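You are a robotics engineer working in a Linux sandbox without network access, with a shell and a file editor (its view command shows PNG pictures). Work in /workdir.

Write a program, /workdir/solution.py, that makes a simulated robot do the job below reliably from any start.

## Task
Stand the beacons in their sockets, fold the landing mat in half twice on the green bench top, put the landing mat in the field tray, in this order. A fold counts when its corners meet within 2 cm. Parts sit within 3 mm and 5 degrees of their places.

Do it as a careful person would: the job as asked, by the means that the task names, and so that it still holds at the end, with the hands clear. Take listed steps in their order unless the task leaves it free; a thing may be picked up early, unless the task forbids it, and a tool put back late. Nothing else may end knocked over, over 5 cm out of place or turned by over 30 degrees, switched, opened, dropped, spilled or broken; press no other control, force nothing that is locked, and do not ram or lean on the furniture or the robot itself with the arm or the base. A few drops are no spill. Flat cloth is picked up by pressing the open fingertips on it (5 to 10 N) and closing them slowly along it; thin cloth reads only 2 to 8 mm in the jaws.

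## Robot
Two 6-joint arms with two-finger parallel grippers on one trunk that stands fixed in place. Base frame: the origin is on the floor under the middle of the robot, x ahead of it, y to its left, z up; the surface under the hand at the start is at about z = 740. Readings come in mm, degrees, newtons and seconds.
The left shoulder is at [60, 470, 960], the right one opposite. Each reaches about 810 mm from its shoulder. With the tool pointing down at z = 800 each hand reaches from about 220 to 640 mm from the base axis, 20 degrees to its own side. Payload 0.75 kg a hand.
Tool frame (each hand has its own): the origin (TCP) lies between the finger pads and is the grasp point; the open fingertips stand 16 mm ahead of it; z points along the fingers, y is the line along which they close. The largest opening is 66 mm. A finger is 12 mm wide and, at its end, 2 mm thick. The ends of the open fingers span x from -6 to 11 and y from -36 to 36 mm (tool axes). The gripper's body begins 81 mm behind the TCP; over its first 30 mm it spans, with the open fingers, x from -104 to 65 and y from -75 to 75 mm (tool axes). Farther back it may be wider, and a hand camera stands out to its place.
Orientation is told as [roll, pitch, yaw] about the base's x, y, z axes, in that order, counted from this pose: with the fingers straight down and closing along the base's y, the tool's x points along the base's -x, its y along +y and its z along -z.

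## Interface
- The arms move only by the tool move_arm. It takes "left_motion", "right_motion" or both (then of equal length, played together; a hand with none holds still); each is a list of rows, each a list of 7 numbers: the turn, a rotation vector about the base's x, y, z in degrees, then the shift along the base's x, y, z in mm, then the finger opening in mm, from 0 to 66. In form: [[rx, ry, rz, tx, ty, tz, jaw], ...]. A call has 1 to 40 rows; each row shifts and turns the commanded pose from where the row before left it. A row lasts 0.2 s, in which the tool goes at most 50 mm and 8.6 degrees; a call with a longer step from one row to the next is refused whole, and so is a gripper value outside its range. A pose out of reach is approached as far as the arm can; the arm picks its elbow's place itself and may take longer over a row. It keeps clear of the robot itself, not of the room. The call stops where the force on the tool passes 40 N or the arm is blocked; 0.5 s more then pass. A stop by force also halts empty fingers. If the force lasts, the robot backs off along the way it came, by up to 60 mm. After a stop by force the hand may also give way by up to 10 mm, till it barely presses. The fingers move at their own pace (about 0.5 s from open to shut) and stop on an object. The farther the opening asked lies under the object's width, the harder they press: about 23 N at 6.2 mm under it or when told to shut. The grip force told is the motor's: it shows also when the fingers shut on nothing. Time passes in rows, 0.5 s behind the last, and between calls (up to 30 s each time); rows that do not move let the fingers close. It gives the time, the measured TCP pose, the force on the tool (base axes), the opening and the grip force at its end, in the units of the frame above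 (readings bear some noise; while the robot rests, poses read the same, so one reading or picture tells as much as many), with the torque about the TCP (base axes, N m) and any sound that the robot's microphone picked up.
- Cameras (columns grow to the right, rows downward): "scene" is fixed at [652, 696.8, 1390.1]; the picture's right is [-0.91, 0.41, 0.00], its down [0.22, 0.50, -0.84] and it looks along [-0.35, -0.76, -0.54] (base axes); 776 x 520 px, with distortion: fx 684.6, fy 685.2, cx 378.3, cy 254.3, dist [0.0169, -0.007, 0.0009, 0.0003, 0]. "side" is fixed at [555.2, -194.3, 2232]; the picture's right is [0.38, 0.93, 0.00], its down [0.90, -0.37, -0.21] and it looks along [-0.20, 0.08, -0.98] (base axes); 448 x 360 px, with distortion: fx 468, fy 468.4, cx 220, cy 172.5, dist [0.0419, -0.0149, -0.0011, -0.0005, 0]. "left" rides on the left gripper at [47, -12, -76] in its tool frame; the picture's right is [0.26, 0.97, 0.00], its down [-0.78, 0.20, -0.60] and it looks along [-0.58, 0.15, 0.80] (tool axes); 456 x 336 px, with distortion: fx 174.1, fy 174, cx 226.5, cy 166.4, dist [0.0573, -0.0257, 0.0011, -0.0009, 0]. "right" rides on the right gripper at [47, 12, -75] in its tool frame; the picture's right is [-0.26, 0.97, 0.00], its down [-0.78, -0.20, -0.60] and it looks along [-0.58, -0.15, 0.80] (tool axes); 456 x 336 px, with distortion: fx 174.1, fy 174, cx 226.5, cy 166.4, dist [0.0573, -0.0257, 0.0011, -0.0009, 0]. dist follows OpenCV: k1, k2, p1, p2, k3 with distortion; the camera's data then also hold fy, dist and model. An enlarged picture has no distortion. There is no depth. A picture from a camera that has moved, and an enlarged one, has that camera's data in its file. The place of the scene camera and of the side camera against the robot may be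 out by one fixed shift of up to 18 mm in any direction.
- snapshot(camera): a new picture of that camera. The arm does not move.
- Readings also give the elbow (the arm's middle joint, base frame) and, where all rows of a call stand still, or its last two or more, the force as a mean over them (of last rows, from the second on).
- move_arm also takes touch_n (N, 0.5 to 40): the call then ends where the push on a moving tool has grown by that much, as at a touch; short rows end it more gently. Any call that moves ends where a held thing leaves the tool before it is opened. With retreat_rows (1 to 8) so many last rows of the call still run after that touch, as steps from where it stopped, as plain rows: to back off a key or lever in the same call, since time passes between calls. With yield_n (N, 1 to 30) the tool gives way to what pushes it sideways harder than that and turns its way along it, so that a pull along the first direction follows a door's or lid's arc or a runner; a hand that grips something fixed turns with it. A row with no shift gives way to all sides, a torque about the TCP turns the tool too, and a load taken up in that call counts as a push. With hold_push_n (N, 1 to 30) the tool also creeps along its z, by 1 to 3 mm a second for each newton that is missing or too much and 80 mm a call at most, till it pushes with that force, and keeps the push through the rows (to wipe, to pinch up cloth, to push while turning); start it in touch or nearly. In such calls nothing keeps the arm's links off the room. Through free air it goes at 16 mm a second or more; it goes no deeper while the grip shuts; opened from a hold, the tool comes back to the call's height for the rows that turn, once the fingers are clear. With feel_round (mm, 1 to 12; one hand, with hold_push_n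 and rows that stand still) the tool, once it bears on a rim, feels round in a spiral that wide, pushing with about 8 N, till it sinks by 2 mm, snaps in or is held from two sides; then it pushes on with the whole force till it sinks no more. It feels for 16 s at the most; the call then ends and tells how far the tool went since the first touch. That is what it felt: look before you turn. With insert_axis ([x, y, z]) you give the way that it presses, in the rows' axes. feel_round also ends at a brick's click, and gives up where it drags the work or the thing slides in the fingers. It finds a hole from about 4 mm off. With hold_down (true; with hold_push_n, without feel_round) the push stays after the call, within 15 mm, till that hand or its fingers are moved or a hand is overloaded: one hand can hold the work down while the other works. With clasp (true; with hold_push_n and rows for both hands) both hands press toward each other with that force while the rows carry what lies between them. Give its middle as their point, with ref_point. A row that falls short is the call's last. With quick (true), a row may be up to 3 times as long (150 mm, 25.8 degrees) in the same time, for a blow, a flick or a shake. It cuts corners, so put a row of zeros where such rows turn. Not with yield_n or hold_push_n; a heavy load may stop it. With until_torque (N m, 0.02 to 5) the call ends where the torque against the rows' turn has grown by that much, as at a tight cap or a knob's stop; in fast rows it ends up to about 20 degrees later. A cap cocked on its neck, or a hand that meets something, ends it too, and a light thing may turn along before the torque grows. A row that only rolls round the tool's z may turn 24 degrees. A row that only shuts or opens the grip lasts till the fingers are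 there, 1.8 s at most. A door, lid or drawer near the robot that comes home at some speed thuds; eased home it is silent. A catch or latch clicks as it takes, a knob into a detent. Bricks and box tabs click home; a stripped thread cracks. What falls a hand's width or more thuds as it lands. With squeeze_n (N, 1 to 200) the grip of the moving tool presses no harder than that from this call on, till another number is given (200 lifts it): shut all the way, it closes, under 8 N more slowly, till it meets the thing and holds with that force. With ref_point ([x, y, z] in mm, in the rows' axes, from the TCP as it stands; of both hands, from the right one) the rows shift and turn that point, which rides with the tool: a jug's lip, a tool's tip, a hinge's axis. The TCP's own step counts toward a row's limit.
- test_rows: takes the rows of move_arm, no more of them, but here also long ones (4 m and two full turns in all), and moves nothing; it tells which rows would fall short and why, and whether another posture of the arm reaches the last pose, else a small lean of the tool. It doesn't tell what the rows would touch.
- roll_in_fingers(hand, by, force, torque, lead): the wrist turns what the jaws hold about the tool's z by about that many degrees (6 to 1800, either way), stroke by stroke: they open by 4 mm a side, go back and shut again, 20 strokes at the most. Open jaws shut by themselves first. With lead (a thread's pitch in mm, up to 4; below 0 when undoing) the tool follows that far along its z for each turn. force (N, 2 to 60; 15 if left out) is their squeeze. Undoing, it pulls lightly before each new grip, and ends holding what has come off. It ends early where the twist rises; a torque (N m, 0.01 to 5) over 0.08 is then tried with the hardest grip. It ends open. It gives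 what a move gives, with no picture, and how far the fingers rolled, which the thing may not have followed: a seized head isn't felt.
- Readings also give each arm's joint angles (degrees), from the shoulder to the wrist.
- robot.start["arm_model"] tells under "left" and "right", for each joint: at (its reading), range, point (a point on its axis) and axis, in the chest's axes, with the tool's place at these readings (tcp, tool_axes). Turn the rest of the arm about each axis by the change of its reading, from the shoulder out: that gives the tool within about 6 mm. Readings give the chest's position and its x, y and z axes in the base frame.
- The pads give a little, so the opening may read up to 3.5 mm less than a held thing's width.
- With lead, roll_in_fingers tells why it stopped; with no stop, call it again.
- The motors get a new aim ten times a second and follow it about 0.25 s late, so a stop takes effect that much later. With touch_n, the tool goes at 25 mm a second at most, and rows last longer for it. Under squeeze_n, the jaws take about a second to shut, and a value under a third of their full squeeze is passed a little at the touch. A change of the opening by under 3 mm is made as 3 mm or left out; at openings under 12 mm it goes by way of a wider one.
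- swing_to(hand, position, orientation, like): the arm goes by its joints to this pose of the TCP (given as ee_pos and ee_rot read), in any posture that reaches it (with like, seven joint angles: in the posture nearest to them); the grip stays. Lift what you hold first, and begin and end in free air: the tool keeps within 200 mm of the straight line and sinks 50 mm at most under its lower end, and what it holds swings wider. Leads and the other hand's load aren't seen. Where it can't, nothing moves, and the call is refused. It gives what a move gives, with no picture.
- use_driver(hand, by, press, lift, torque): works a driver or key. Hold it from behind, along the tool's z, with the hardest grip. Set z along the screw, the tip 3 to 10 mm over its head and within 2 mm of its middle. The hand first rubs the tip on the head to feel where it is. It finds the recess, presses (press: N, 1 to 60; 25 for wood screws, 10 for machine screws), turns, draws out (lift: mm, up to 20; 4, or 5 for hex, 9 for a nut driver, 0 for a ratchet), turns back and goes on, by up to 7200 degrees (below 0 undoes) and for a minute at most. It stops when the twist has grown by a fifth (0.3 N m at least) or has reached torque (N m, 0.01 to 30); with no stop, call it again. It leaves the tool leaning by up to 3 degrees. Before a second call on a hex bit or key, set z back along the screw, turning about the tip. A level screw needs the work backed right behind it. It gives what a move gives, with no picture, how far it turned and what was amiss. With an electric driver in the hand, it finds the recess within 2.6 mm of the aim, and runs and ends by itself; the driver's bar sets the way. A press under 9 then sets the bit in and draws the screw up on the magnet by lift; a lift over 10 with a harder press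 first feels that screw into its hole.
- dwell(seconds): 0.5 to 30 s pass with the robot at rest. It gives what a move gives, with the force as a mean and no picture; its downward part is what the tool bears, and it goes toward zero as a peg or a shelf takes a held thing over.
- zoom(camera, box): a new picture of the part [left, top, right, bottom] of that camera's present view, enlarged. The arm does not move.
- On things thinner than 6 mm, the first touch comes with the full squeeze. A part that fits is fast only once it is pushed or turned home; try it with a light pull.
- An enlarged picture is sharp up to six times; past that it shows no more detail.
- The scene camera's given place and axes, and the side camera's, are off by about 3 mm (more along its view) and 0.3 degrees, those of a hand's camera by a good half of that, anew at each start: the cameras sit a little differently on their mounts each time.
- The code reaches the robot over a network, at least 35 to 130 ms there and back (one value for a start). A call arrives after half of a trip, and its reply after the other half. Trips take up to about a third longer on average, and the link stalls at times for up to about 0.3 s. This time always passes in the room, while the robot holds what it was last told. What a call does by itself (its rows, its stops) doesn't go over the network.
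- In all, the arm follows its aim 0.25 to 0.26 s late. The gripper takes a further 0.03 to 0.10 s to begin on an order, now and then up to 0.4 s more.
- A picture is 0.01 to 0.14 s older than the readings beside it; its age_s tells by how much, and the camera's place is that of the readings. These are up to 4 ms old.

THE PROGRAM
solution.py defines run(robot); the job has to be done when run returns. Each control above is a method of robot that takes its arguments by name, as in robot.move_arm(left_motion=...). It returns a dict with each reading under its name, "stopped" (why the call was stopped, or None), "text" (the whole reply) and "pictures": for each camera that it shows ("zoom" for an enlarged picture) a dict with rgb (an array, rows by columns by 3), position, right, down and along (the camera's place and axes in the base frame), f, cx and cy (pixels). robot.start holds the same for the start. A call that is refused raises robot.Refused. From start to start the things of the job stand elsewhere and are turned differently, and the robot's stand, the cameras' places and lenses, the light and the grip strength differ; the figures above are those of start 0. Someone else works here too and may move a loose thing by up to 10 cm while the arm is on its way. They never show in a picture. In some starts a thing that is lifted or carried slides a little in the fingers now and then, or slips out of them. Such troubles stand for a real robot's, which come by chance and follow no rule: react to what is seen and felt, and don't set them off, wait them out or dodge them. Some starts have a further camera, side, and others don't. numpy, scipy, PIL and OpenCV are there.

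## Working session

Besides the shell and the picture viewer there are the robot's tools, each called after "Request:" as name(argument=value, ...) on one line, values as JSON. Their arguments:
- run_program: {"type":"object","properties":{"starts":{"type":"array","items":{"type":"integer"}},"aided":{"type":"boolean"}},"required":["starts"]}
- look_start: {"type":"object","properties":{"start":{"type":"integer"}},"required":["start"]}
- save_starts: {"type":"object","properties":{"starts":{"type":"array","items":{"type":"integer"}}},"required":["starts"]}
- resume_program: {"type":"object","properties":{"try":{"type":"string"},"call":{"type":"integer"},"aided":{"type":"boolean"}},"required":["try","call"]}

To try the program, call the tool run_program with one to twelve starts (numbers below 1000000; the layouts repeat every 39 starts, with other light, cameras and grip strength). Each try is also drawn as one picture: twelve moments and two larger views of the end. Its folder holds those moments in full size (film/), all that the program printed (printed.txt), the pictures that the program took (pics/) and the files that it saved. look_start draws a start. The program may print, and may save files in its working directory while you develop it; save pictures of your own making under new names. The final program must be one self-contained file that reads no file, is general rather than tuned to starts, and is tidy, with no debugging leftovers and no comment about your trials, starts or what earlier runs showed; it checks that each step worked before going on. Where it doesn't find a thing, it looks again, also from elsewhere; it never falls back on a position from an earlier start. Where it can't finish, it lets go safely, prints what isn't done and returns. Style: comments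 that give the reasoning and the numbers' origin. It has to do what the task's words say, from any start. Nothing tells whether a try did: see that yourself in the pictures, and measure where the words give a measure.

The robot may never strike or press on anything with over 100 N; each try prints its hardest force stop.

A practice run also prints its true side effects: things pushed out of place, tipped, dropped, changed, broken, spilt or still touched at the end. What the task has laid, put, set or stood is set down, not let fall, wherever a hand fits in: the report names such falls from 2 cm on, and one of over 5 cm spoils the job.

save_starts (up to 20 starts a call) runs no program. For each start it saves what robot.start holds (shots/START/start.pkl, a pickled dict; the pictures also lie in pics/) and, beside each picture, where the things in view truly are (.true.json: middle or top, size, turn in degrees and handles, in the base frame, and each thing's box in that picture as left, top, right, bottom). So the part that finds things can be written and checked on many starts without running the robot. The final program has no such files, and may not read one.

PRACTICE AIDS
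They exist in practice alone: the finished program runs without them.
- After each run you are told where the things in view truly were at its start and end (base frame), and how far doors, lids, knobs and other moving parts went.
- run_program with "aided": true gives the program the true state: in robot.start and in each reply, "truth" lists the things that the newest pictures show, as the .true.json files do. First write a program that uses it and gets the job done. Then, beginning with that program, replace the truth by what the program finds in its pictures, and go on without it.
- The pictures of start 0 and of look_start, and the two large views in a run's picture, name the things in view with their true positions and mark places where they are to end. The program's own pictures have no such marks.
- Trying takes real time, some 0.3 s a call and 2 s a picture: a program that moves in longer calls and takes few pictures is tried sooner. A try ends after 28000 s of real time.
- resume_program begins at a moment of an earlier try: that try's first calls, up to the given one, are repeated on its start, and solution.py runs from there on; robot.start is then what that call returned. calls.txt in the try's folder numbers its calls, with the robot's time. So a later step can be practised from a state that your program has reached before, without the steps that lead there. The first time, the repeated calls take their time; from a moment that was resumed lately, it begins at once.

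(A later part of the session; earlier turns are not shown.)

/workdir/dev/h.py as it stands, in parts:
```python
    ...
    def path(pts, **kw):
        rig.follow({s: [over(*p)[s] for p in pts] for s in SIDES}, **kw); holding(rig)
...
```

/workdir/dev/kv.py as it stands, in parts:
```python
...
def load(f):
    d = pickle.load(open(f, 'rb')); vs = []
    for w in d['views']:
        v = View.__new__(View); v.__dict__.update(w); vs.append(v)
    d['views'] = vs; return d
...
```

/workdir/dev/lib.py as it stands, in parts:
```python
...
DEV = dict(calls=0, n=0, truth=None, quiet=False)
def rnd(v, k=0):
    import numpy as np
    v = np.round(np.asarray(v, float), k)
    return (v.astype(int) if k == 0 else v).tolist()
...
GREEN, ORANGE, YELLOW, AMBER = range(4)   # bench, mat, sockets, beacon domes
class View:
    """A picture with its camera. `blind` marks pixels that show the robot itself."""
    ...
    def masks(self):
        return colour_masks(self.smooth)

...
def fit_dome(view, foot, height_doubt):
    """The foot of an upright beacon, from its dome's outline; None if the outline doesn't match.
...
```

```bash
cd /workdir; cat src/20_vision.py src/22_kit.py
```

```text
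# ---------------------------------------------------------------- pictures

GREEN, ORANGE, YELLOW, AMBER = range(4)   # bench, mat, sockets, beacon domes


class View:
    """A picture with its camera. `blind` marks pixels that show the robot itself."""

    def __init__(self, picture, name=""):
        self.name = name
        self.rgb = np.asarray(picture["rgb"])
        self.eye = np.array(picture["position"], float)
        self.axes = np.array([picture["right"], picture["down"], picture["along"]], float)
        self.f = np.array([picture["f"], picture.get("fy", picture["f"])], float)
        self.centre = np.array([picture["cx"], picture["cy"]], float)
        self.dist = np.array(picture.get("dist", np.zeros(5)), float)
        self.size = np.array(self.rgb.shape[1::-1])
        self.blind = np.zeros(self.rgb.shape[:2], bool)

    def correct(self, R, shift, pivot):
        """Turn the camera about `pivot` and shift it."""
        self.eye = pivot + shift + R @ (self.eye - pivot)
        self.axes = self.axes @ R.T

    def project(self, points):
        q = (np.asarray(points, float) - self.eye) @ self.axes.T
        x, y = (q[..., k] / np.maximum(q[..., 2], 1e-3) for k in (0, 1))
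        k1, k2, p1, p2, k3 = self.dist
        r = np.minimum(x * x + y * y, 3.0)    # the lens model folds back outside the picture
        gain = 1 + r * (k1 + r * (k2 + r * k3))
        uv = np.stack([x * gain + 2 * p1 * x * y + p2 * (r + 2 * x * x),
                       y * gain + p1 * (r + 2 * y * y) + 2 * p2 * x * y], -1) * self.f + self.centre
        return np.where((q[..., 2:] > 5) & (np.abs(x) + np.abs(y) < 6)[..., None], uv, -1e4)

    def rays(self, uv):
        K = np.array([[self.f[0], 0, self.centre[0]], [0, self.f[1], self.centre[1]], [0, 0, 1]])
        flat = cv2.undistortPoints(np.array(uv, float).reshape(-1, 1, 2), K, self.dist).reshape(-1, 2)
        return np.c_[flat, np.ones(len(flat))] @ self.axes

    def on_plane(self, uv, z=BENCH):
        d = self.rays(uv)
        return self.eye + d * ((z - self.eye[2]) / np.minimum(d[:, 2], -1e-3))[:, None]

    def inside(self, uv, margin=2):
        return ((uv >= margin) & (uv <= self.size - 1 - margin)).all(-1)

    def sees(self, points):
        uv = self.project(points)
        return self.inside(uv) & (self.sample(self.blind, uv) == 0)

    @staticmethod
    def sample(image, uv):
        uv = np.asarray(uv, np.float32)
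        grid = uv.reshape(len(uv), -1, 2)
        got = cv2.remap(np.asarray(image, np.float32), grid[..., 0], grid[..., 1], cv2.INTER_LINEAR,
                        borderMode=cv2.BORDER_REPLICATE)
        return got.reshape(uv.shape[:-1] + image.shape[2:])

    @cached_property
    def smooth(self):
        return balanced(cv2.GaussianBlur(self.rgb.astype(np.float32), (0, 0), 0.8))

    @cached_property
    def masks(self):
        return colour_masks(self.smooth)

    @cached_property
    def levels(self):
        """For each colour a measure that is linear in the pixel, so its steepest step is the edge."""
        r, g, b = np.moveaxis(self.smooth, 2, 0)
        return [2 * g - r - b, r - g, (r + g) / 2 - b, r - b]

    def edges_along(self, colour, uv, normal, reach):
        """From each pixel, the distance along its normal to the nearest place where the colour
        ends (nan where there is none within reach)."""
        t = np.arange(-reach - 3, reach + 4.0)
        line = uv[:, None] + normal[:, None] * t[:, None]
        level, there = self.sample(self.levels[colour], line), self.sample(self.masks[colour], line) > 0.5
        bad = (self.sample(self.blind, line) > 0) | ~self.inside(line, 1)
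        step = level[:, :-2] - level[:, 2:]
        before, here, after = step[:, 1:-3], step[:, 2:-2], step[:, 3:-1]
        ok = ((here >= before) & (here > after) & (here > np.maximum(0.2 * level[:, :-6], 4))
              & (there[:, :-6] | there[:, 1:-5]) & ~(there[:, 5:-1] & there[:, 6:]) & ~bad[:, :-6] & ~bad[:, 6:])
        offset = t[3:-3] + 0.5 * (before - after) / np.minimum(before + after - 2 * here, -1e-6)
        best = np.where(ok, np.abs(offset), np.inf).argmin(1)
        rows = np.arange(len(uv))
        return np.where(ok[rows, best], offset[rows, best], np.nan)


def log_ratios(rgb):
    """u = log(green / red) and v = log(green / blue), which brightness leaves alone, and the brightness."""
    r, g, b = np.moveaxis(np.asarray(rgb, np.float32) + 8, -1, 0)
    return np.log(g / r), np.log(g / b), np.maximum(r, g)


def balanced(rgb):
    """The picture without its camera's colour cast. A cast moves all colours along u + v = 0, and
    the bench, at (0.30, 0.14) in neutral light, shows by how much."""
    u, v, top = log_ratios(rgb[::4, ::4])
    bench = (u + v > 0.27) & (u > 0) & (v > -0.2) & (v < 0.5) & (top > 42)
    cast = np.median((u - v)[bench]) / 2 - 0.08 if bench.mean() > 0.03 else 0.0
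    return rgb * np.exp([cast, 0.0, -cast], dtype=np.float32)


def colour_masks(rgb):
    """Colour classes: the bench lies at u + v = 0.44, the mat at (-0.75, 0.65), the domes at
    u = -0.44 and the sockets at u = -0.2, both with v over 0.7."""
    u, v, top = log_ratios(rgb)
    return [(u + v > 0.27) & (u > 0.08) & (v > -0.1) & (v < 0.4) & (top > 42),
            (u < -0.42) & (v > 0.25) & (v < -1.45 * u) & (top > 75),
            (u > -0.33) & (u < 0) & (v > 0.5) & (top > 55),
            (u <= -0.29) & (v > 0.5) & (v > -1.55 * u) & (top > 48)]


def finger_shadow(view, pose, opening):
    """Pixels of a hand's picture that its own fingers cover: hulls of the tapering fingers, with
    a margin for the camera's mount."""
    mask = np.zeros(view.rgb.shape[:2], np.uint8)
    hull = np.array([(x, y, z) for xs, ys, z in (((-7, 8), (-1, 3), 17), ((-14, 19), (-1, 27), -45),
                                                 ((-14, 19), (-1, 27), -80)) for x in xs for y in ys], float)
    for sign in (-1, 1):
        points = (hull + [0, opening / 2, 0]) * [1, sign, 1]
        q = (points @ pose.R.T + pose.p - view.eye) @ view.axes.T
        uv = q[:, :2] / np.maximum(q[:, 2:], 4) * view.f + view.centre
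        cv2.fillConvexPoly(mask, cv2.convexHull(np.clip(uv, -5e3, 5e3).astype(np.int32)), 1)
    return cv2.dilate(mask, np.ones((9, 9), np.uint8)) > 0


def arm_shadow(view, balls):
    """Pixels whose sight of the bench the arms or the stand cut off (worked out on a coarse grid)."""
    w, h = view.size
    u, v = np.meshgrid(np.arange(2, w, 4.0), np.arange(2, h, 4.0))
    cut = hidden(view.eye, view.on_plane(np.c_[u.ravel(), v.ravel()]), balls).reshape(u.shape)
    return cv2.resize(cut.astype(np.uint8), (int(w), int(h)), interpolation=cv2.INTER_NEAREST) > 0


# A mark is a point on an edge where a colour ends: x, y, foot and top height of the wall that it
# belongs to (equal for flat edges), the normal (x, y) out of the colour, and the colour.

def edge_marks(view, colour, spacing=5.0):
    """Marks for the edges of a colour in a picture, taken to lie on the bench."""
    mask = cv2.morphologyEx(view.masks[colour].astype(np.uint8), cv2.MORPH_OPEN, np.ones((3, 3), np.uint8))
    rims = [c[:, 0].astype(float) for c in cv2.findContours(mask, cv2.RETR_LIST, cv2.CHAIN_APPROX_NONE)[0]
            if len(c) > 60]
    if not rims:
        return np.zeros((0, 7))
    uv = np.vstack(rims)
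    run = np.vstack([np.roll(c, -3, 0) - np.roll(c, 3, 0) for c in rims])
    straight = norm(run) > 5
    uv, normal = uv[straight], left_of(run[straight]) / norm(run[straight])[:, None]
    offset = view.edges_along(colour, uv, normal, 3)
    found = np.isfinite(offset)
    if not found.any():
        return np.zeros((0, 7))
    uv, normal = uv[found] + normal[found] * offset[found, None], normal[found]
    points = view.on_plane(uv, BENCH + 0.5)
    outward = left_of((view.on_plane(uv + left_of(normal), BENCH + 0.5) - points)[:, :2])
    outward *= np.sign((outward * (view.on_plane(uv + normal, BENCH + 0.5) - points)[:, :2]).sum(1))[:, None]
    marks = np.c_[points, points[:, 2], outward / np.maximum(norm(outward), 1e-9)[:, None], np.full(len(uv), colour)]
    return marks[np.unique(np.round(marks[:, :2] / spacing), axis=0, return_index=True)[1]]


def marks_in_picture(view, marks):
    """The marks' points as the camera sees them (a wall's foot where its face shows, else its
    top), their pixels, their normals in the picture and the pixels per mm across them."""
    outward = np.c_[marks[:, 4:6], np.zeros(len(marks))]
    facing = ((view.eye[:2] - marks[:, :2]) * outward[:, :2]).sum(1) > 0
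    points = np.c_[marks[:, :2], np.where(facing == (marks[:, 6] != GREEN), marks[:, 2], marks[:, 3])]
    uv = view.project(points)
    normal = left_of(view.project(points + np.cross(UP, outward)) - uv)
    normal /= np.maximum(norm(normal), 1e-9)[:, None]
    scale = (normal * (view.project(points + outward) - uv)).sum(1)
    return points, uv, normal * np.sign(scale)[:, None], np.abs(scale)


class Fit(NamedTuple):
    """A camera's correction (turn vector, shift), its standard errors, and which marks were in
    sight and which of those were met."""
    turn: np.ndarray
    shift: np.ndarray
    spread: np.ndarray
    in_sight: np.ndarray
    met: np.ndarray


def locate(view, marks, pivot, doubt, reaches=(30, 24, 16, 10, 6, 4, 4), slack=1.0, first=(0, 0, 0)):
    """The correction of a view's camera that lays the marks on the picture's edges. `doubt` holds
    the prior errors of the turn and of the shift; `slack` is how far (mm) a good mark may be off."""
    view.masks, view.levels     # worked out once, before the view is copied
    start, x = copy.copy(view), np.r_[first, np.zeros(3)]
    prior = np.diag(1 / np.concatenate([np.broadcast_to(d, 3) for d in doubt])**2.0)
    information = prior

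    def moved(by):
        other = copy.copy(start)
        other.correct(turn(by[:3]), by[3:], pivot)
        return other

    for reach in reaches:
        points, uv, normal, scale = marks_in_picture(moved(x), marks)
        in_sight = view.inside(uv, 4) & (view.sample(view.blind, uv) == 0)
        offset = np.full(len(marks), np.nan)
        for colour in np.unique(marks[in_sight, 6]).astype(int):
            some = in_sight & (marks[:, 6] == colour)
            offset[some] = view.edges_along(colour, uv[some], normal[some], reach)
        met = np.isfinite(offset)
        if met.sum() < 10:
            met[:] = False
            break
        points, normal, goal = points[met], normal[met], (uv + normal * offset[:, None])[met]
        noise = np.hypot(0.5, slack * scale[met])
        for _ in range(4):
            now = moved(x).project(points)
            miss = ((goal - now) * normal).sum(1)
            J = np.stack([((moved(x + d).project(points) - now) * normal).sum(1) / 0.05 for d in 0.05 * np.eye(6)], 1)
            # Geman-McClure weights drop raised cloth and wrong matches; neighbouring marks err
            # alike, so each counts as a tenth of a measurement.
            weight = 0.1 / noise**2 / (1 + (miss / np.maximum(noise, reach / 6))**2)**2
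            information = J.T @ (J * weight[:, None]) + prior
            x = x + np.linalg.solve(information, J.T @ (weight * miss) - prior @ x)
        met[met] = np.abs(miss) < 2 * noise
    return Fit(x[:3], x[3:], np.sqrt(np.diag(np.linalg.inv(information))), in_sight, met)


class Plan:
    """The bench seen from straight above at 1 mm a pixel, pieced together from views; the first
    view that shows a place paints it."""

    def __init__(self, views, low, high, z=BENCH + 1):
        self.low = np.floor(low)
        x, y = np.meshgrid(*(np.arange(a, b) for a, b in zip(self.low, high)))
        points = np.dstack([x, y, np.full(x.shape, z)])
        self.rgb, self.known = np.zeros(points.shape, np.float32), np.zeros(x.shape, bool)
        for view in views:
            uv = view.project(points)
            new = view.inside(uv) & (view.sample(view.blind, uv) == 0) & ~self.known
            self.rgb[new] = view.sample(view.smooth, uv)[new]
            self.known |= new
        self.masks = [mask & self.known for mask in colour_masks(self.rgb)]

    def at(self, image, xy):
        return View.sample(image, np.asarray(xy) - self.low)


def disc(radius):
    return cv2.getStructuringElement(cv2.MORPH_ELLIPSE, (2 * radius + 1, 2 * radius + 1))


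def morph(mask, operation, radius):
    return cv2.morphologyEx(mask.astype(np.uint8), operation, disc(radius)) > 0


# ---------------------------------------------------------------- bench, beacons and tray in pictures

# Sizes measured in enlarged pictures.
BEACON_RADIUS, BEACON_HEIGHT, DOME_RADIUS, DOME_FOOT = 18.0, 59.0, 17.15, 28.0
SOCKET_PITCH, SOCKET_BORE, SOCKET_OUTSIDE = 72.0, 19.0, 23.0
TRAY_FLOOR, SOCKET_TOP, TRAY_RIM = BENCH + 4, BENCH + 19, BENCH + 28
TRAY_INSIDE, TRAY_WALL, SOCKETS_TO_MIDDLE = 240.0, 6.0, 153.0


def circle(count):
    return way(np.arange(count) * 360.0 / count).T


def lathe(profile):
    """Points on a round body, from (radius, height) pairs."""
    return np.vstack([np.c_[radius * circle(48), np.full(48, height)] for radius, height in profile])


DOME = lathe([(DOME_RADIUS, DOME_FOOT)] + [way(a) * DOME_RADIUS + [0, BEACON_HEIGHT - DOME_RADIUS]
                                           for a in range(0, 91, 10)])
BEACON = np.vstack([DOME, lathe([(BEACON_RADIUS, 0), (BEACON_RADIUS, DOME_FOOT)])])
DOME_MIDDLE = 43.0   # height above the foot that the middle of the dome's silhouette stands for
GRIP_HEIGHT = 37.0   # of the TCP above the foot: the fingertips end 6 mm above a socket's rim


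def blobs(mask, least):
    """Convex hulls of a mask's patches (which closes highlights and bores), with areas and middles."""
    found = []
    for rim in cv2.findContours(mask.astype(np.uint8), cv2.RETR_EXTERNAL, cv2.CHAIN_APPROX_SIMPLE)[0]:
        moments = cv2.moments(cv2.convexHull(rim))
        if moments["m00"] >= least:
            found.append((moments["m00"], np.array([moments["m10"], moments["m01"]]) / moments["m00"]))
    return found


def silhouette(view, points):
    return cv2.convexHull(view.project(points).astype(np.float32))


def shadow_of(view, points, margin=3):
    mask = np.zeros(view.blind.shape, np.uint8)
    cv2.fillConvexPoly(mask, np.round(silhouette(view, points)).astype(np.int32), 1)
    return morph(mask, cv2.MORPH_DILATE, margin)


def bench_marks(view):
    """Marks on the bench's own edges: those green edges that lie on the hull of all green."""
    count, labels, stats, _ = cv2.connectedComponentsWithStats(
        morph(view.masks[GREEN], cv2.MORPH_OPEN, 2).astype(np.uint8))
    large = [k for k in range(1, count) if stats[k, cv2.CC_STAT_AREA] > 0.02 * labels.size]
    marks = edge_marks(view, GREEN, 12.0)
    if not large or not len(marks):
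        return marks[:0]
    rim = cv2.convexHull(np.argwhere(np.isin(labels, large))[:, ::-1].astype(np.float32))
    hull = view.on_plane(rim[:, 0])[:, :2].astype(np.float32)
    depth = lambda xy: np.array([cv2.pointPolygonTest(hull, tuple(map(float, p)), True) for p in xy])
    here, inside = depth(marks[:, :2]), depth(marks[:, :2] - 20 * marks[:, 4:6])
    return marks[(np.abs(here) < 7) & (inside - here > 18)]


def find_domes(view):
    """Where on the bench beacons would stand to show the amber patches of a picture."""
    places = []
    for area, uv in blobs(morph(view.masks[AMBER] & ~view.blind, cv2.MORPH_OPEN, 1), 12):
        foot = view.on_plane(uv, BENCH + DOME_MIDDLE)[0] - DOME_MIDDLE * UP
        if foot[0] > STAND_FRONT and norm(foot) < 1400:
            share = area / max(cv2.contourArea(silhouette(view, foot + DOME)), 1)
            if 0.35 < share < 2.2:
                places.append(foot)
    return places


def fit_dome(view, foot, height_doubt):
    """The foot of an upright beacon, from its dome's outline; None if the outline doesn't match.
    One picture tells the height only by the dome's size, so it is tied to the guess."""
    view = copy.copy(view)
    view.blind = np.zeros_like(view.blind)      # a held dome stands in front of the fingers
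    normals, guess = circle(36), np.array(foot, float)
    foot, prior = guess.copy(), np.diag(1 / np.array([30.0, 30.0, height_doubt])**2)
    for reach in (16, 10, 6, 4, 3):
        points = foot + DOME[(view.project(foot + DOME) @ normals.T).argmax(0)]
        uv = view.project(points)
        offset = view.edges_along(AMBER, uv, normals, reach)
        met = np.isfinite(offset)
        if met.sum() < 10:
            return None
        J = np.stack([((view.project(points + d) - uv) * normals).sum(1) for d in np.eye(3)], 1)[met]
        weight = 1 / (1 + (offset[met] / max(1.0, reach / 3))**2)**2
        foot += np.linalg.solve(J.T @ (J * weight[:, None]) + prior,
                                J.T @ (weight * offset[met]) - prior @ (foot - guess))
    log_dome(view, foot, uv[met] + normals[met] * offset[met, None], offset[met])  #DEV
    return foot if (np.abs(offset[met]) < 1.5).sum() >= max(10, 0.7 * met.sum()) else None


def find_lying(view, near, tray):
    """The point GRIP_HEIGHT along a fallen beacon's axis and the level direction toward its dome;
    None if no beacon lies near there. Seen from above, only a fallen one shows its black base."""
    floor = TRAY_FLOOR if tray.covers(near) else BENCH
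    ignored = np.any([view.blind] + [shadow_of(view, wall, 1) for wall in tray.walls()], axis=0)
    domes = [view.on_plane(uv, floor + BEACON_RADIUS)[0]
             for _, uv in blobs(morph(view.masks[AMBER] & ~view.blind, cv2.MORPH_OPEN, 1), 60)]
    dome = min(domes, key=lambda p: norm((p - near)[:2]), default=None)
    if dome is None or norm((dome - near)[:2]) > 60:
        return None
    ways = circle(72)

    def pixels(alongs, acrosses):
        xy = np.stack([dome[:2] + a * ways + b * left_of(ways) for a in alongs for b in acrosses], 1)
        return view.project(np.dstack([xy, np.full(xy.shape[:2], dome[2])]))

    def darkness(uv):
        """The base is grey-black, with little over half the light of the tray's floor; shadows
        on the bench stay green."""
        u, v, light = log_ratios(view.sample(view.smooth, uv))
        dark = np.clip((0.9 - light / usual) / 0.25, 0, 1) * (np.abs(u + v) < 0.25)
        return (dark * (view.sample(ignored, uv) == 0)).mean(1)

    usual = np.percentile(log_ratios(view.sample(view.smooth, pixels([36], [0])))[2], 65)
    base = darkness(pixels((22, 28, 34, 39), (-13, -5, 5, 13)))
    # Other dark things go on sideways; and the dome is square where the base joins it.
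    score = (base - 0.5 * darkness(pixels((24, 34), (-26, 26)))
             + 0.5 * view.sample(view.masks[AMBER], pixels((8, 11, 14), (-14, 14))).mean(1))
    score = cv2.blur(np.tile(score, 3), (1, 5))[72:144, 0]
    say('  lying? %.2f %.2f' % (base[score.argmax()], score.max()))  #DEV
    if base[score.argmax()] < 0.5:
        return None
    weight = np.clip(score - 0.7 * score.max(), 0, None) * (ways @ ways[score.argmax()] > 0.5)
    axis = -unit(weight @ ways)
    return dome - (DOME_MIDDLE - GRIP_HEIGHT) * at_height(axis, 0), axis


class Tray(NamedTuple):
    """The middle socket's place and the level direction from it into the tray."""
    origin: np.ndarray
    ahead: np.ndarray

    @property
    def sockets(self):
        return [at_height(self.origin + k * SOCKET_PITCH * left_of(self.ahead), TRAY_FLOOR) for k in (-1, 0, 1)]

    @property
    def middle(self):
        return self.origin + SOCKETS_TO_MIDDLE * self.ahead

    def covers(self, xy, margin=0.0):
        d = np.asarray(xy)[..., :2] - self.middle
        along, across, half = d @ self.ahead, d @ left_of(self.ahead), TRAY_INSIDE / 2 + TRAY_WALL + margin
        return (np.abs(across) < half) & (along < half) & (along > -half - 54)

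    def walls(self):
        half = TRAY_INSIDE / 2
        return [np.array([at_height(self.middle + far * out + along * left_of(out), z) for far in (half, half + TRAY_WALL)
                          for along in (-half, half) for z in (BENCH, TRAY_RIM)])
                for out in (self.ahead, -self.ahead, left_of(self.ahead), -left_of(self.ahead))]

    def marks(self):
        """The rings' outer and inner walls, and the three outer walls that stand on the bench."""
        rows = [[*(socket[:2] + radius * out), TRAY_FLOOR, SOCKET_TOP, *(sense * out), YELLOW]
                for socket in self.sockets for radius, sense in ((SOCKET_OUTSIDE, 1), (SOCKET_BORE, -1))
                for out in circle(20)]
        rows += [[*(self.middle + (TRAY_INSIDE / 2 + TRAY_WALL) * out + along * left_of(out)), BENCH, TRAY_RIM, *-out, GREEN]
                 for out in (self.ahead, left_of(self.ahead), -left_of(self.ahead)) for along in range(-110, 111, 11)]
        return np.array(rows)


def find_tray(view, low, high):
    """The tray, roughly, by the row of three yellow rings that fits the plan best."""
    plan = Plan([view], low, high, SOCKET_TOP - 2)
    r, g, b = np.moveaxis(plan.rgb, 2, 0)
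    yellow = np.clip((np.minimum(r, g) - b) / (np.maximum(r, g) + 10), 0, 0.35)
    ring, around = np.zeros((2, 71, 71), np.float32)
    cv2.circle(ring, (35, 35), int((SOCKET_BORE + SOCKET_OUTSIDE) / 2), 1, 3)
    cv2.circle(around, (35, 35), int(SOCKET_OUTSIDE) + 7, 1, 3)
    score = cv2.GaussianBlur(cv2.filter2D(yellow, -1, ring / ring.sum() - around / around.sum()), (0, 0), 1.5)
    best, tray = 0.04, None       # clean rings score 0.15 to 0.3, the mat's print under 0.03
    for ahead in way(np.arange(-70.0, 71)).T:
        ends = [cv2.warpAffine(score, np.c_[np.eye(2), k * SOCKET_PITCH * left_of(ahead)], score.shape[::-1])
                for k in (-1, 1)]
        row = (np.min([score, *ends], axis=0) + np.mean([score, *ends], axis=0)) / 2
        row[np.min([score, *ends], axis=0) < 0.02] = 0
        if row.max() > best:
            best, tray = row.max(), Tray(plan.low + np.unravel_index(row.argmax(), row.shape)[::-1], ahead)
    say('  tray score %.2f' % best)  #DEV
    return tray


def fit_tray(view, tray):
    """The tray's place on the bench that lays its marks on the picture's edges, or None. The
    camera is fitted to the tray, and the tray is then moved the opposite way."""
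    fit = locate(view, tray.marks(), at_height(tray.origin, BENCH), ((1e-3, 1e-3, 3.0), (6.0, 6.0, 1e-3)), (6, 4, 3, 3))
    if fit.met.sum() < max(30, 0.3 * fit.in_sight.sum()):
        return None
    back = turn(-fit.turn)[:2, :2]
    return Tray(tray.origin - back @ fit.shift[:2], back @ tray.ahead)
```

```bash
cd /workdir; cat dev/mock.py; cat build.py; grep -n "grip \[\|SEAT\|TROUBLE\|RIM" runs/030_start1/log.txt | head -40; grep -h "  grip" runs/030_start*/log.txt runs/029_start*/log.txt | sed 's/.*, //; s/]//' | sort -n | awk '{a[NR]=$1} END{print NR, a[1], a[int(NR*0.05)], a[int(NR*0.5)], a[int(NR*0.9)], a[int(NR*0.95)], a[int(NR*0.99)], a[NR]}'
```

```text
"""Dry run of the cloth code on an ideal robot with drawn pictures: catches typos only."""
import sys, os, pickle, numpy as np
os.makedirs('/tmp/mock', exist_ok=True); os.chdir('/tmp/mock'); os.system('rm -f *')
exec(open('/workdir/solution.py').read())
st = pickle.load(open('/workdir/shots/1/start.pkl', 'rb'))
SH = dict(flat=[(301, 219), (331, -110), (660, -80), (630, 250)], strip=[(295, 246), (295, -100), (450, -100), (450, 246)], packet=[(295, 45), (295, -110), (450, -110), (450, 45)])
class Fake:
    class Refused(Exception): pass
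    def __init__(s):
        s.start = dict(st); s.r = {k: v for k, v in st.items() if k != 'pictures'}; s.shape = 'flat'; s.start['truth'] = s.truth(); s.tq = 0
        s.cam = {}
        for h in SIDES:
            p, R = s.pose(h); c = st['pictures'][h]
            s.cam[h] = R.T @ (np.array(c['position']) - p), np.array([c[k] for k in ('right', 'down', 'along')]) @ R
    def truth(s): return [dict(name='landing mat', own_corners=[[*p, 740] for p in (SH[s.shape] if s.shape != 'packet' else [(435, 10), (405, 0), (415, -10), (420, 5)])], top_z=750, lies_open=.5)]
    def pose(s, h): return np.array(s.r[h + '_ee_pos'], float), Rotation.from_euler('xyz', s.r[h + '_ee_rot'], degrees=True).as_matrix() @ FINGERS_DOWN
    def move_arm(s, left_motion=None, right_motion=None, **o):
        assert left_motion is None or right_motion is None or len(left_motion) == len(right_motion)
        for h, rows in zip(SIDES, (left_motion, right_motion)):
            if rows is None: continue
            assert 1 <= len(rows) <= 40; p, R = s.pose(h)
            for r in rows:
                assert norm(r[:3]) <= 8.6 and norm(r[3:6]) <= 50 and 0 <= r[6] <= 66, r
                p = p + r[3:6]; R = turn(r[:3]) @ R
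            if 'hold_push_n' in o: p[2] = 740 - 16 * R[2, 2]
            w = np.array(rows[0][:3]); s.r[h + '_torque'] = list(-0.4 * unit(w) * (R[:, 2] @ np.cross(unit(w), UP) < 0))
            s.r[h + '_ee_pos'] = list(p); s.r[h + '_ee_rot'] = list(Rotation.from_matrix(R @ FINGERS_DOWN).as_euler('xyz', degrees=True))
            s.r[h + '_opening'] = max(rows[-1][6], 1.7); s.r[h + '_finger_force'] = 16; n = len(rows)
        s.r['clock'] += 0.2 * n + 0.5
        if left_motion and right_motion and s.r['left_opening'] < 2:
            if s.shape == 'flat' and s.r['left_ee_pos'][2] > 1000: s.shape = 'strip'
            if s.shape == 'strip' and norm(s.pose("left")[0] - s.pose("right")[0]) < 160 and s.r["left_ee_pos"][2] > 840 and s.r['right_opening'] < 2: s.shape = 'packet'
        if s.shape == 'drag' and s.r['left_opening'] > 5: s.shape = 'packet'
        return dict(s.r, stopped=None, text='')
    def dwell(s, seconds): return dict(s.r, stopped=None, text='')
    def draw(s, c):
        v = View(c); w, h = v.size; u, t = np.meshgrid(np.arange(w * 1.), np.arange(h * 1.)); P = v.on_plane(np.c_[u.ravel(), t.ravel()])[:, :2]
        q = np.array(SH[s.shape], float); d = np.min([(P - a) @ left_of(unit(b - a)) for a, b in zip(q, np.roll(q, -1, 0))], 0)
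        im = np.where((d > 8)[:, None], [230, 105, 50], np.where((d > 0)[:, None], [60, 60, 62], [90, 125, 108]))
        return dict(c, rgb=im.reshape(h, w, 3).astype(np.uint8))
    def snapshot(s, camera):
        c = dict(st['pictures'][camera])
        if camera in SIDES:
            p, R = s.pose(camera); c['position'] = p + R @ s.cam[camera][0]; c['right'], c['down'], c['along'] = s.cam[camera][1] @ R.T
        return dict(pictures={camera: s.draw(c)}, truth=s.truth())
    def zoom(s, camera, box):
        c = dict(st['pictures'][camera]); k = c['rgb'].shape[1] / (box[2] - box[0]); c.update(f=c['f'] * k, fy=c['f'] * k, cx=(c['cx'] - box[0]) * k, cy=(c['cy'] - box[1]) * k, dist=[0] * 5)
        return dict(pictures={'zoom': s.draw(c)}, truth=s.truth())
def survey(self): self.rig.park(); self.rig.fixed_view(self.main); self.tray = Tray(np.array([273., -445]), way(0))
Room.survey = survey; Room.look_at_tray = lambda self: None; Beacons.run = lambda self: None; Beacons.check = lambda self: None
if 'STARTS' in globals():
    for n in map(int, sys.argv[1:] or [0]):
        which = lambda robot: STARTS[n]; run(Fake())
else: run(Fake())
#!/usr/bin/env python3
"""build.py [final] [extra files]: joins src/ into solution.py"""
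import sys, glob, re
final = 'final' in sys.argv
extra = [a for a in sys.argv[1:] if a.endswith('.py')]
out = ''
for f in sorted(glob.glob('/workdir/src/*.py')):
    if final and '_dev' in f: continue
    out += open(f).read()
for f in extra: out += '\n\n' + open(f).read()
if final: out = ''.join(l for l in out.splitlines(True) if '#DEV' not in l)
dest = '/workdir/dev/lib.py' if 'lib' in sys.argv else '/workdir/solution.py'
open(dest, 'w').write(out); compile(out, dest, 'exec'); print(dest, len(out.splitlines()), 'lines')
23:SEAT [270.3, -520.9, 744.0]
29:  grip [4.0, -1.9, 34.6]
36:  grip [1.2, 1.5, 34.1]
43:  grip [1.4, 1.3, 34.3]
48:  grip [1.5, 1.3, 33.8]
58:  grip [1.5, 1.3, 33.6]
59:  SEATED? [0.1, -1.0, 0.9]
81:SEAT [269.8, -449.6, 744.0]
86:  grip [1.1, 1.6, 33.1]
92:  grip [1.1, 1.6, 33.1]
98:  grip [1.1, 1.6, 33.1]
103:  grip [1.1, 1.6, 33.1]
112:  grip [5.9, 1.7, 42.9]
113:  RIM [18.4, 0.4, 5.3]
120:  grip [5.9, 1.7, 42.9]
127:  grip [5.9, 1.7, 42.9]
132:  grip [5.9, 1.7, 42.9]
143:  grip [5.9, 1.7, 42.9]
144:  SEATED? [11.7, 0.9, 10.3]
151:  grip [5.9, 1.7, 42.9]
158:  grip [5.9, 1.7, 42.9]
163:  grip [5.9, 1.7, 42.9]
174:  grip [4.6, 1.3, 44.2]
175:  SEATED? [12.6, -0.1, 6.6]
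182:  grip [4.6, 1.3, 44.2]
190:  grip [2.1, 0.7, 45.5]
196:  grip [0.8, 0.7, 46.8]
208:  grip [-0.2, -0.4, 48.4]
209:  RIM [4.9, -1.9, 20.1]
218:  grip [-0.4, -0.3, 48.7]
219:  SEATED? [3.5, -2.0, 17.7]
284:SEAT [223.1, -453.2, 744.0]
290:  grip [2.0, -0.5, 38.3]
298:SEAT [223.1, -453.1, 744.0]
303:  grip [1.3, 1.2, 44.3]
311:SEAT [222.9, -453.2, 744.0]
314:TROUBLE the beacon is not in the fingers
369:SEAT [223.0, -453.2, 744.0]
375:  grip [-0.2, -0.6, 37.7]
383:SEAT [223.0, -453.2, 744.0]
398 30.5 32.4 35.3 40.7 44.3 50.5 54.6
```

```bash
cd /workdir; grep -n "" runs/030_start17/log.txt | sed -n '/SEAT /,/SEATED/p' | head -60 | cut -c1-200
```

```text
23:SEAT [267.2, -513.1, 744.0]
24: 17 t=16 r [458.2,-222.9,792.8] [-1.3,1.9,0.4] F[0,0,-6] o34.1 g20   
25: 18 t=17 r [458.3,-223.0,814.2] [-1.4,2.0,0.5] F[-1,-1,-5] o34.1 g20   
26: 19 t=20 r [273.7,-506.9,835.4] [1.5,-1.3,-0.0] F[7,0,-2] o34.1 g20   
27:  fit d6 right [-1.2,-1.7,-0.9] [-6,-1,-1] sd[0.3,0.4,0.3,1,1,1] 133/145
28:  grip [-0.7, 0.3, 32.4]
29: 21 t=21 r [262.1,-512.3,821.5] [0.4,-0.9,0.1] F[-5,1,1] o34.1 g20   
30: 22 t=22 r [266.7,-515.4,817.2] [0.1,0.1,0.2] F[-6,0,1] o34.1 g20   
31: 23 t=23 r [269.9,-513.9,810.9] [-0.0,-0.2,0.2] F[-2,-1,4] o34.1 g20   
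32:   foot [3.5, -0.5, 19.6]
33:  fit d7 right [-0.3,-0.2,-0.3] [-1,0,-1] sd[0.4,0.3,0.4,1,1,1] 107/115
34:  dome d8 [270.2, -514.6, 776.8] n 16 rms 0.67
35:  grip [-0.9, -0.6, 33.0]
36: 25 t=24 r [269.6,-513.4,804.8] [-0.4,-0.8,-0.2] F[3,-2,4] o34.1 g20   
37:   foot [3.6, -1.2, 12.8]
38: 26 t=25 r [266.5,-511.7,800.0] [-0.4,-0.8,-0.3] F[2,-1,5] o34.1 g20   
39:   foot [0.5, 0.5, 8.0]
40:  fit d8 right [-0.2,-0.0,-0.0] [0,0,0] sd[0.4,0.3,0.4,1,1,1] 85/105
41:  dome d9 [267.6, -512.8, 766.8] n 17 rms 1.06
42:  grip [-0.7, -0.6, 33.4]
43: 28 t=26 r [265.8,-511.6,797.5] [-0.6,-0.8,-0.2] F[2,-1,4] o34.1 g19   
44:   foot [-0.3, 0.5, 5.1]
45:  fit d9 right [-0.0,-0.0,-0.1] [0,0,0] sd[0.4,0.3,0.4,1,1,1] 82/95
46:  dome d10 [267.2, -512.7, 763.4] n 13 rms 0.77
47:  grip [-1.2, -0.5, 34.2]
48: 30 t=27 r [265.7,-511.9,795.1] [-0.6,-0.8,-0.2] F[2,-1,5] o34.1 g20   
49:   foot [0.2, 0.4, 2.0]
50: 31 t=28 r [266.2,-512.2,789.5] [-0.6,-0.9,-0.1] F[3,0,4] o34.1 g20   
51:   foot [0.8, 0.1, -3.6]
52: 32 t=28 r [266.2,-512.3,784.0] [-0.6,-0.9,-0.1] F[3,1,3] o34.1 g20   
53:   foot [0.8, -0.0, -9.1]
54: 33 t=31 r [266.9,-512.6,777.6] [-0.7,-1.1,-0.1] F[4,0,10] o34.1 g20 hold_push_n  
55:  fit d10 right [0.0,0.0,-0.1] [0,0,0] sd[0.9,0.4,0.5,1,1,2] 62/76
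56:  dome d11 [267.9, -513.8, 744.7] n 19 rms 0.62
57:  grip [-0.7, -0.6, 32.6]
58:  SEATED? [0.7, -0.7, 0.7]
90:SEAT [266.7, -441.6, 744.0]
91: 59 t=54 r [265.4,-111.2,816.1] [-0.1,-0.2,-0.3] F[0,-2,-6] o34.1 g20   
92: 60 t=58 r [273.3,-431.5,833.7] [2.5,-0.2,0.3] F[8,0,-2] o34.1 g20   
93:  fit d16 right [0.1,-1.8,-0.5] [3,1,-1] sd[0.6,0.3,0.4,1,1,1] 109/132
94:  dome d17 [273.4, -431.9, 795.4] n 16 rms 0.54
95:  grip [4.1, -2.7, 37.2]
96: 62 t=59 r [272.9,-437.5,829.2] [0.4,-1.3,0.5] F[2,1,4] o34.1 g20   
97: 63 t=60 r [269.4,-439.3,822.7] [-0.1,0.1,0.1] F[1,0,2] o34.1 g20   
98: 64 t=61 r [270.7,-439.2,813.2] [-0.1,0.3,0.0] F[1,-1,3] o34.1 g21   
99:   foot [-0.2, -0.4, 17.0]
100:  fit d17 right [-0.1,-0.1,-0.2] [0,0,-1] sd[0.7,0.3,0.5,1,1,1] 86/118
101:  dome d18 [268.7, -440.2, 775.1] n 23 rms 0.47
102:  grip [1.6, -0.7, 37.3]
103: 66 t=62 r [269.7,-439.5,808.9] [-0.2,0.0,-0.1] F[2,0,4] o34.1 g20   
104:   foot [1.4, 1.3, 12.6]
105: 67 t=63 r [268.4,-441.0,803.7] [-0.1,0.0,-0.3] F[2,1,3] o34.1 g21   
106:   foot [0.1, -0.1, 7.4]
107:  fit d18 right [-0.1,-0.0,-0.1] [0,0,0] sd[0.7,0.3,0.5,1,1,1] 79/107
108:  dome d19 [266.5, -442.3, 766.1] n 21 rms 0.56
109:  grip [1.8, -0.8, 37.4]
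110: 69 t=64 r [268.2,-441.2,801.7] [-0.3,0.1,-0.4] F[2,-1,4] o34.1 g20   
111:   foot [-0.4, -0.6, 5.3]
112:  fit d19 right [-0.0,-0.0,-0.0] [0,0,0] sd[0.7,0.3,0.5,1,1,1] 81/102
113:  dome d20 [266.5, -442.3, 764.3] n 22 rms 0.49
```

```bash
cd /workdir; python3 - <<'E'
import glob,re
for f in sorted(glob.glob('runs/030_start*/log.txt')):
    L=open(f).read().splitlines(); out=[]; last=None
    for i,l in enumerate(L):
        if l.startswith('SEAT '): out.append('|')
        if l.startswith('  grip'):
            g=eval(l[7:]); d=L[i-1].startswith('  dome')
            m=re.search(r'n (\d+) rms (\S+)',L[i-1])
            out.append('%.0f%s'%(g[2], '' if d and g!=last else ('x' if not d else 'r'))+(('/'+m.group(1)) if m else '')); last=g
    print(f[9:16],' '.join(out)[:260])
E
ls runs/030_start1/pics | sed -n 1,40p | tr '\n' ' '; ls runs/030_start1 | head -30 | tr '\n' ' '
```

```text
start1/ | 35/22 34/25 34/27 34/30 34/30 | 33x 33x 33x 33r/21 43/22 43r/25 43r/21 43r/21 43r/27 43r/22 43r/24 43r/24 44/18 44r/19 46/20 47/17 48/20 49/19 | 38/27 | 44/25 | | 38/19 | 38/26 | 39/25 | 37/26 | 43/19 | 47/20 | 38/25 | 39/27 | 42/22 | 38/27 | 38/26 | 40/24 |
start11 | 33/16 34/17 34r/16 35/21 35/17 | 34/16 34/16 34/18 34/13 34/19 | 32/15 31/17 30/16 31/16 31/26
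start14 | 34/26 34/27 34/29 34/28 34/27 | 35/28 35/28 35/28 35/27 35/28 | 34/27 34/26 34/26 34/28 34/28
start16 | 35/29 35/25 35/26 35/28 35/27 | 38/27 39/25 38/27 38/27 38/27 | 48/21 54/27 55/27 54/27 54/27
start17 | 32x 33/16 33/17 34/13 33/19 | 37/16 37/23 37/21 37/22 37/21 | 34/15 34/14 33/15 34/18 33/17
start19 | 34/22 34/25 34/26 34/25 34/24 | 36/26 36/25 36/22 36/23 35/25 | 36/24 36/24 36/23 36/23 36/25
start20 | 34/24 35/25 34/25 34/25 34/27 | 35/22 35/25 35/25 35/26 35r/26 | 40/20 40/23 40/25 40/25 40/27
start24 | 34x 34r/11 34r/11 34r/11 46/23 | 37/13 50/30 50/27 50/28 46/26 47/25 47/24 46/26 46/27 | 36/24 36/27 36/28 36/28 39/27
start3/ | 35/21 36/25 35/26 36/24 35/25 | 35/27 35/23 34/24 34/26 34/28 | 32/17 32/22 32/23 32/25 32/21
start33 | 34/24 34/27 34/27 34/27 34/27 | 35/25 35/24 34/25 35/25 34/25 | 36/27 36/25 36/26 36/26 36/27
start6/ | 38/27 38/27 38/26 38/28 38/30 | 35/23 35/25 36/22 35/24 34/21 | 32/25 32/24 32/26 32/26 32/25
start7/ | 34/25 34/26 34/27 34/27 34/26 | 34/27 34/26 34/26 34/25 34/29 | 36/25 37/25 37/27 37/27 36/28
000_left.json 000_left.png 000_right.json 000_right.png 000_scene.json 000_scene.png 000_side.json 000_side.png 002_side.json 002_side.png 003_scene.json 003_scene.png 004_zoom.json 004_zoom.png 005_zoom.json 005_zoom.png 006_zoom.json 006_zoom.png 007_zoom.json 007_zoom.png 008_zoom.json 008_zoom.png 010_right.json 010_right.png 014_right.json 014_right.png 016_right.json 016_right.png 022_right.json 022_right.png 027_right.json 027_right.png 030_right.json 030_right.png 032_right.json 032_right.png 038_right.json 038_right.png 042_zoom.json 042_zoom.png calls.txt d001_fit_scene.png d002_mat.png d003_fit_right.png d004_fit_right_BAD.png d005_fit_right_BAD.png d006_fit_right.png d007_fit_right.png d008_fit_right.png d009_fit_right.png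 d010_fit_right.png d011_fit_right.png d012_fit_right.png d013_fit_right.png d014_fit_right.png d015_fit_right.png d016_fit_right.png d017_fit_right.png d018_fit_right.png d019_fit_right.png d020_fit_right.png d021_fit_right.png d022_fit_right.png d023_fit_right.png d024_fit_right.png d025_fit_right.png d026_fit_right.png d027_fit_right.png d028_fit_right.png d029_fit_right.png 
```

```bash
cd /workdir; ./build.py lib >/dev/null; sed -n '/^SEAT /,/SEATED/p' runs/030_start24/log.txt | head -34 | cut -c1-150; ls runs/030_start24/pics | grep right.png | tr '\n' ' '; ls runs/030_start17/pics | grep right.png | tr '\n' ' '; cat runs/030_start24/pics/$(ls runs/030_start24/pics | grep right.json | sed -n 5p)
```

```text
SEAT [272.9, -519.8, 744.0]
 18 t=16 r [355.0,-259.5,800.7] [-1.4,1.9,0.1] F[-1,-2,-6] o33.8 g29   
 19 t=16 r [355.1,-259.5,815.5] [-1.4,1.9,0.2] F[-2,-1,-5] o33.8 g28   
 20 t=20 r [279.9,-513.7,827.3] [1.7,-0.8,0.4] F[6,-1,-4] o31.7 g32   
  fit d6 right [-2.4,0.2,0.0] [2,-8,0] sd[0.3,0.3,0.3,1,1,1] 131/139
  grip [-1.1, 0.8, 33.7]
 22 t=20 r [271.8,-520.8,822.0] [-0.0,-0.7,0.1] F[5,0,-2] o31.7 g32   
 23 t=21 r [273.0,-520.9,814.7] [-0.1,-1.6,0.0] F[2,1,5] o31.7 g32   
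   foot [2.1, -0.3, 22.0]
  fit d7 right [-0.1,0.0,-0.0] [0,0,0] sd[0.3,0.3,0.3,1,1,1] 117/127
  dome d8 [270.5, -519.2, 779.8] n 11 rms 1.23
  grip [-1.1, 0.8, 33.7]
 25 t=22 r [272.6,-520.6,805.2] [-0.3,-1.7,0.1] F[4,2,6] o31.7 g32   
   foot [1.8, -0.1, 12.5]
 26 t=23 r [271.2,-520.4,801.1] [-0.2,-1.9,0.0] F[2,2,14] o31.7 g32   
   foot [0.6, 0.1, 8.4]
  fit d8 right [0.0,0.0,-0.0] [0,1,0] sd[0.4,0.3,0.4,1,1,1] 93/113
  dome d9 [270.2, -517.3, 767.0] n 11 rms 1.56
  grip [-1.1, 0.8, 33.7]
 28 t=24 r [269.9,-519.8,799.3] [-0.2,-1.8,0.2] F[-4,4,24] o31.7 g32   
   foot [-0.9, 0.7, 6.6]
  fit d9 right [-0.0,0.0,-0.0] [-1,1,0] sd[0.4,0.3,0.4,1,1,1] 88/104
  dome d10 [267.9, -517.0, 765.0] n 11 rms 1.58
  grip [-1.1, 0.8, 33.7]
 30 t=25 r [269.6,-520.0,796.7] [-0.2,-2.0,0.2] F[-8,7,32] o32.0 g33   
   foot [-1.0, 0.5, 4.0]
 31 t=26 r [270.7,-520.4,791.3] [-0.2,-2.1,0.1] F[-8,8,36] o32.0 g33   
   foot [0.1, 0.1, -1.4]
 32 t=27 r [272.2,-521.4,790.6] [-0.7,-3.5,0.4] F[-2,4,24] o31.7 g32  stopped in row 1 (right hand): the force on the tool passed its limit at 58 N (t
   foot [2.4, -1.1, -2.0]
 33 t=29 r [271.0,-520.9,791.5] [-0.5,-2.4,0.3] F[-5,2,10] o31.7 g32 hold_push_n  
 34 t=32 r [271.3,-520.9,791.5] [-0.5,-2.4,0.3] F[-6,2,10] o31.7 g32 hold_push_n  
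  fit d10 right [-0.1,0.1,-0.0] [-1,1,0] sd[0.4,0.3,0.4,1,1,1] 74/95
  dome d11 [274.2, -520.0, 746.2] n 23 rms 0.54
000_right.png 010_right.png 014_right.png 017_right.png 023_right.png 027_right.png 030_right.png 032_right.png 040_right.png 049_right.png 053_right.png 057_right.png 062_right.png 066_right.png 071_right.png 076_right.png 079_right.png 081_right.png 089_right.png 093_right.png 096_right.png 099_right.png 105_right.png 114_right.png 118_right.png 120_right.png 126_right.png 131_right.png 134_right.png 136_right.png 144_right.png 156_right.png 159_right.png 186_right.png 190_right.png 193_right.png 199_right.png 215_right.png 218_right.png 230_right.png 233_right.png 237_right.png 239_right.png 241_right.png 243_right.png 245_right.png 251_right.png 266_right.png 268_right.png 000_right.png 010_right.png 014_right.png 016_right.png 022_right.png 027_right.png 030_right.png 032_right.png 038_right.png 048_right.png 052_right.png 056_right.png 060_right.png 065_right.png 070_right.png 074_right.png 077_right.png 080_right.png 086_right.png 095_right.png 099_right.png 101_right.png 107_right.png 112_right.png 115_right.png 117_right.png 123_right.png 136_right.png 139_right.png 167_right.png 170_right.png 173_right.png 178_right.png 194_right.png 197_right.png 211_right.png 214_right.png 218_right.png 220_right.png 222_right.png 224_right.png 227_right.png 232_right.png 247_right.png 249_right.png 262_right.png 264_right.png {"position": [233.8, -505.8, 902.0], "right": [0.265, 0.9643, 0.0041], "down": [0.7901, -0.2196, 0.5724], "along": [0.5528, -0.1485, -0.82], "f": 174.1, "cx": 226.5, "cy": 166.4, "fy": 174.0, "dist": [0.0573, -0.0257, 0.0011, -0.0009, 0], "model": "radial", "age_s": 0.026}
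```

```bash
cd /workdir; cat > /tmp/t.py <<'E'
import json,os
os.chdir('/tmp')
exec(open('/workdir/dev/lib.py').read())
DEV['quiet']=True
def log_dome(view, foot, uv, offset): DEV['last']='n%d in%d'%(len(offset),(np.abs(offset)<1.5).sum())
for st,ns in ((24,(23,27,30,32,40,62,66)),(17,(22,27,30)),(11,(22,23,27,30))):
  for n in ns:
    f='/workdir/runs/030_start%d/pics/%03d_right'%(st,n)
    if not os.path.exists(f+'.json'): continue
    p=json.load(open(f+'.json')); p['rgb']=cv2.imread(f+'.png')[...,::-1]
    v=View(p)
    # tool axes from camera axes
    C=np.array([[-0.26,0.97,0],[-0.78,-0.20,-0.60],[-0.58,-0.15,0.80]]); R=(np.linalg.inv(C)@v.axes).T
    tcp=v.eye-R@np.array([47,12,-75.]); out=[]
    for slid in (0,8,16,24):
        DEV['last']=''
        foot=fit_dome(v,tcp+R@np.array([0,0,34.+slid]),3.0)
        out.append('%s %s'%(None if foot is None else rnd(R.T@(foot-tcp),1),DEV['last']))
    print(st,n,' | '.join(out))
E
python3 /tmp/t.py
```

```text
24 23 [-0.2, 0.1, 34.9] n10 in10 | [-5.4, -1.6, 50.5] n16 in16 | [-5.6, -1.6, 51.1] n17 in16 | [-8.1, -2.0, 58.4] n18 in15
24 27 [-0.0, -0.1, 35.6] n13 in10 | [-5.1, -1.8, 51.0] n20 in20 | [-5.3, -1.9, 51.5] n21 in21 | [-8.0, -2.4, 59.4] n18 in17
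24 30 [-0.0, 0.3, 35.6] n12 in11 | [-5.3, -1.7, 51.5] n22 in20 | [-5.5, -1.8, 52.0] n21 in19 | [-7.8, -2.6, 58.8] n16 in16
24 32 [-3.7, -0.2, 45.4] n21 in15 | [-5.7, -1.7, 51.1] n19 in19 | [-6.0, -1.9, 51.6] n20 in20 | [-6.9, -2.3, 54.1] n21 in16
24 40 [-4.4, -1.8, 44.7] n21 in20 | [-4.7, -1.9, 45.2] n23 in22 | None n21 in14 | [-8.4, -3.9, 55.8] n18 in17
24 62 [-3.6, -0.7, 33.3] n26 in26 | [-3.9, -0.9, 33.7] n26 in26 | None  | None 
24 66 [-4.1, -0.2, 34.3] n23 in23 | [-4.4, -0.3, 34.7] n23 in22 | None  | None 
17 22 None  | None  | None  | None 
17 27 [-1.9, 0.4, 32.5] n18 in16 | [-2.2, 0.4, 32.9] n16 in14 | None  | None 
17 30 [-1.9, 0.4, 32.7] n17 in14 | [-2.3, 0.4, 33.1] n18 in15 | None  | None 
11 23 [-2.3, -2.3, 32.7] n18 in17 | [-3.5, -2.1, 35.6] n15 in15 | None  | None 
11 27 [-1.5, -0.2, 34.2] n19 in19 | [-1.9, -0.3, 35.1] n20 in20 | [-6.5, -1.8, 47.8] n16 in14 | None 
11 30 [-1.6, -0.3, 34.3] n16 in15 | [-2.3, -0.6, 36.2] n19 in16 | [-6.5, -1.9, 47.4] n17 in15 | None 
```

```bash
cd /workdir; cat > /tmp/t.py <<'E'
import json,os
os.chdir('/tmp')
exec(open('/workdir/dev/lib.py').read())
ims=[]
for st,n in ((17,22),(11,27),(24,27),(24,62)):
    f='/workdir/runs/030_start%d/pics/%03d_right'%(st,n)
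    p=json.load(open(f+'.json')); p['rgb']=cv2.imread(f+'.png')[...,::-1]
    v=View(p); a=v.rgb[110:270,130:300]; m=np.dstack([v.masks[AMBER],v.masks[YELLOW],v.masks[ORANGE]])[110:270,130:300]*255
    ims.append(cv2.resize(np.vstack([a,m.astype(np.uint8)]),None,fx=2,fy=2,interpolation=cv2.INTER_NEAREST))
cv2.imwrite('/workdir/view/a.png',np.hstack(ims)[...,::-1])
E
python3 /tmp/t.py; for s in 1 16 24; do grep -o " o3[0-9.]* g\|grip \[.*" runs/030_start$s/log.txt | head -120 | sed 's/ g$//; s/grip.*, /G/' | uniq | tr -d '\n' | cut -c1-700; echo; done
```

```text
 o34.8G34.6] o34.8G34.1] o34.8G34.3] o34.8G33.8] o34.8G33.6] o34.2 o34.5 o32.1G33.1] o32.1G33.1] o32.4G33.1] o32.1G33.1] o32.4 o32.1G42.9] o32.1G42.9] o32.1G42.9] o32.1G42.9] o32.1G42.9] o32.1G42.9] o32.1G42.9] o32.1G42.9] o32.1 o32.4 o32.1G44.2] o32.1G44.2] o32.1G45.5] o32.1G46.8] o32.1G48.4] o32.1G48.7] o32.1 o33.9G38.3] o32.1G44.3] o32.1 o33.9G37.7] o33.9G37.5] o33.9

 o33.8G34.7] o33.8G34.9] o33.8G34.9] o33.8G35.0] o33.8G34.6] o33.8G37.8] o33.8G39.0] o33.8G38.4] o33.8G38.5] o33.8G38.3] o33.8 o31.8G47.8] o31.8G54.3] o31.8G54.6] o31.8G54.5] o31.8G54.3]

 o33.8 o31.7G33.7] o31.7G33.7] o31.7G33.7] o31.7G33.7] o32.0 o31.7G45.9] o34.6 o33.3 o32.8G36.8] o32.8G49.6] o32.5G50.5] o32.5G50.0] o32.5G46.3] o32.5G46.6] o32.5G46.7] o32.5G46.2] o32.5G46.0] o33.8G36.0] o33.8G35.6] o33.8G36.2] o33.8G35.9] o33.8G38.9] o32.2 o32.0
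```

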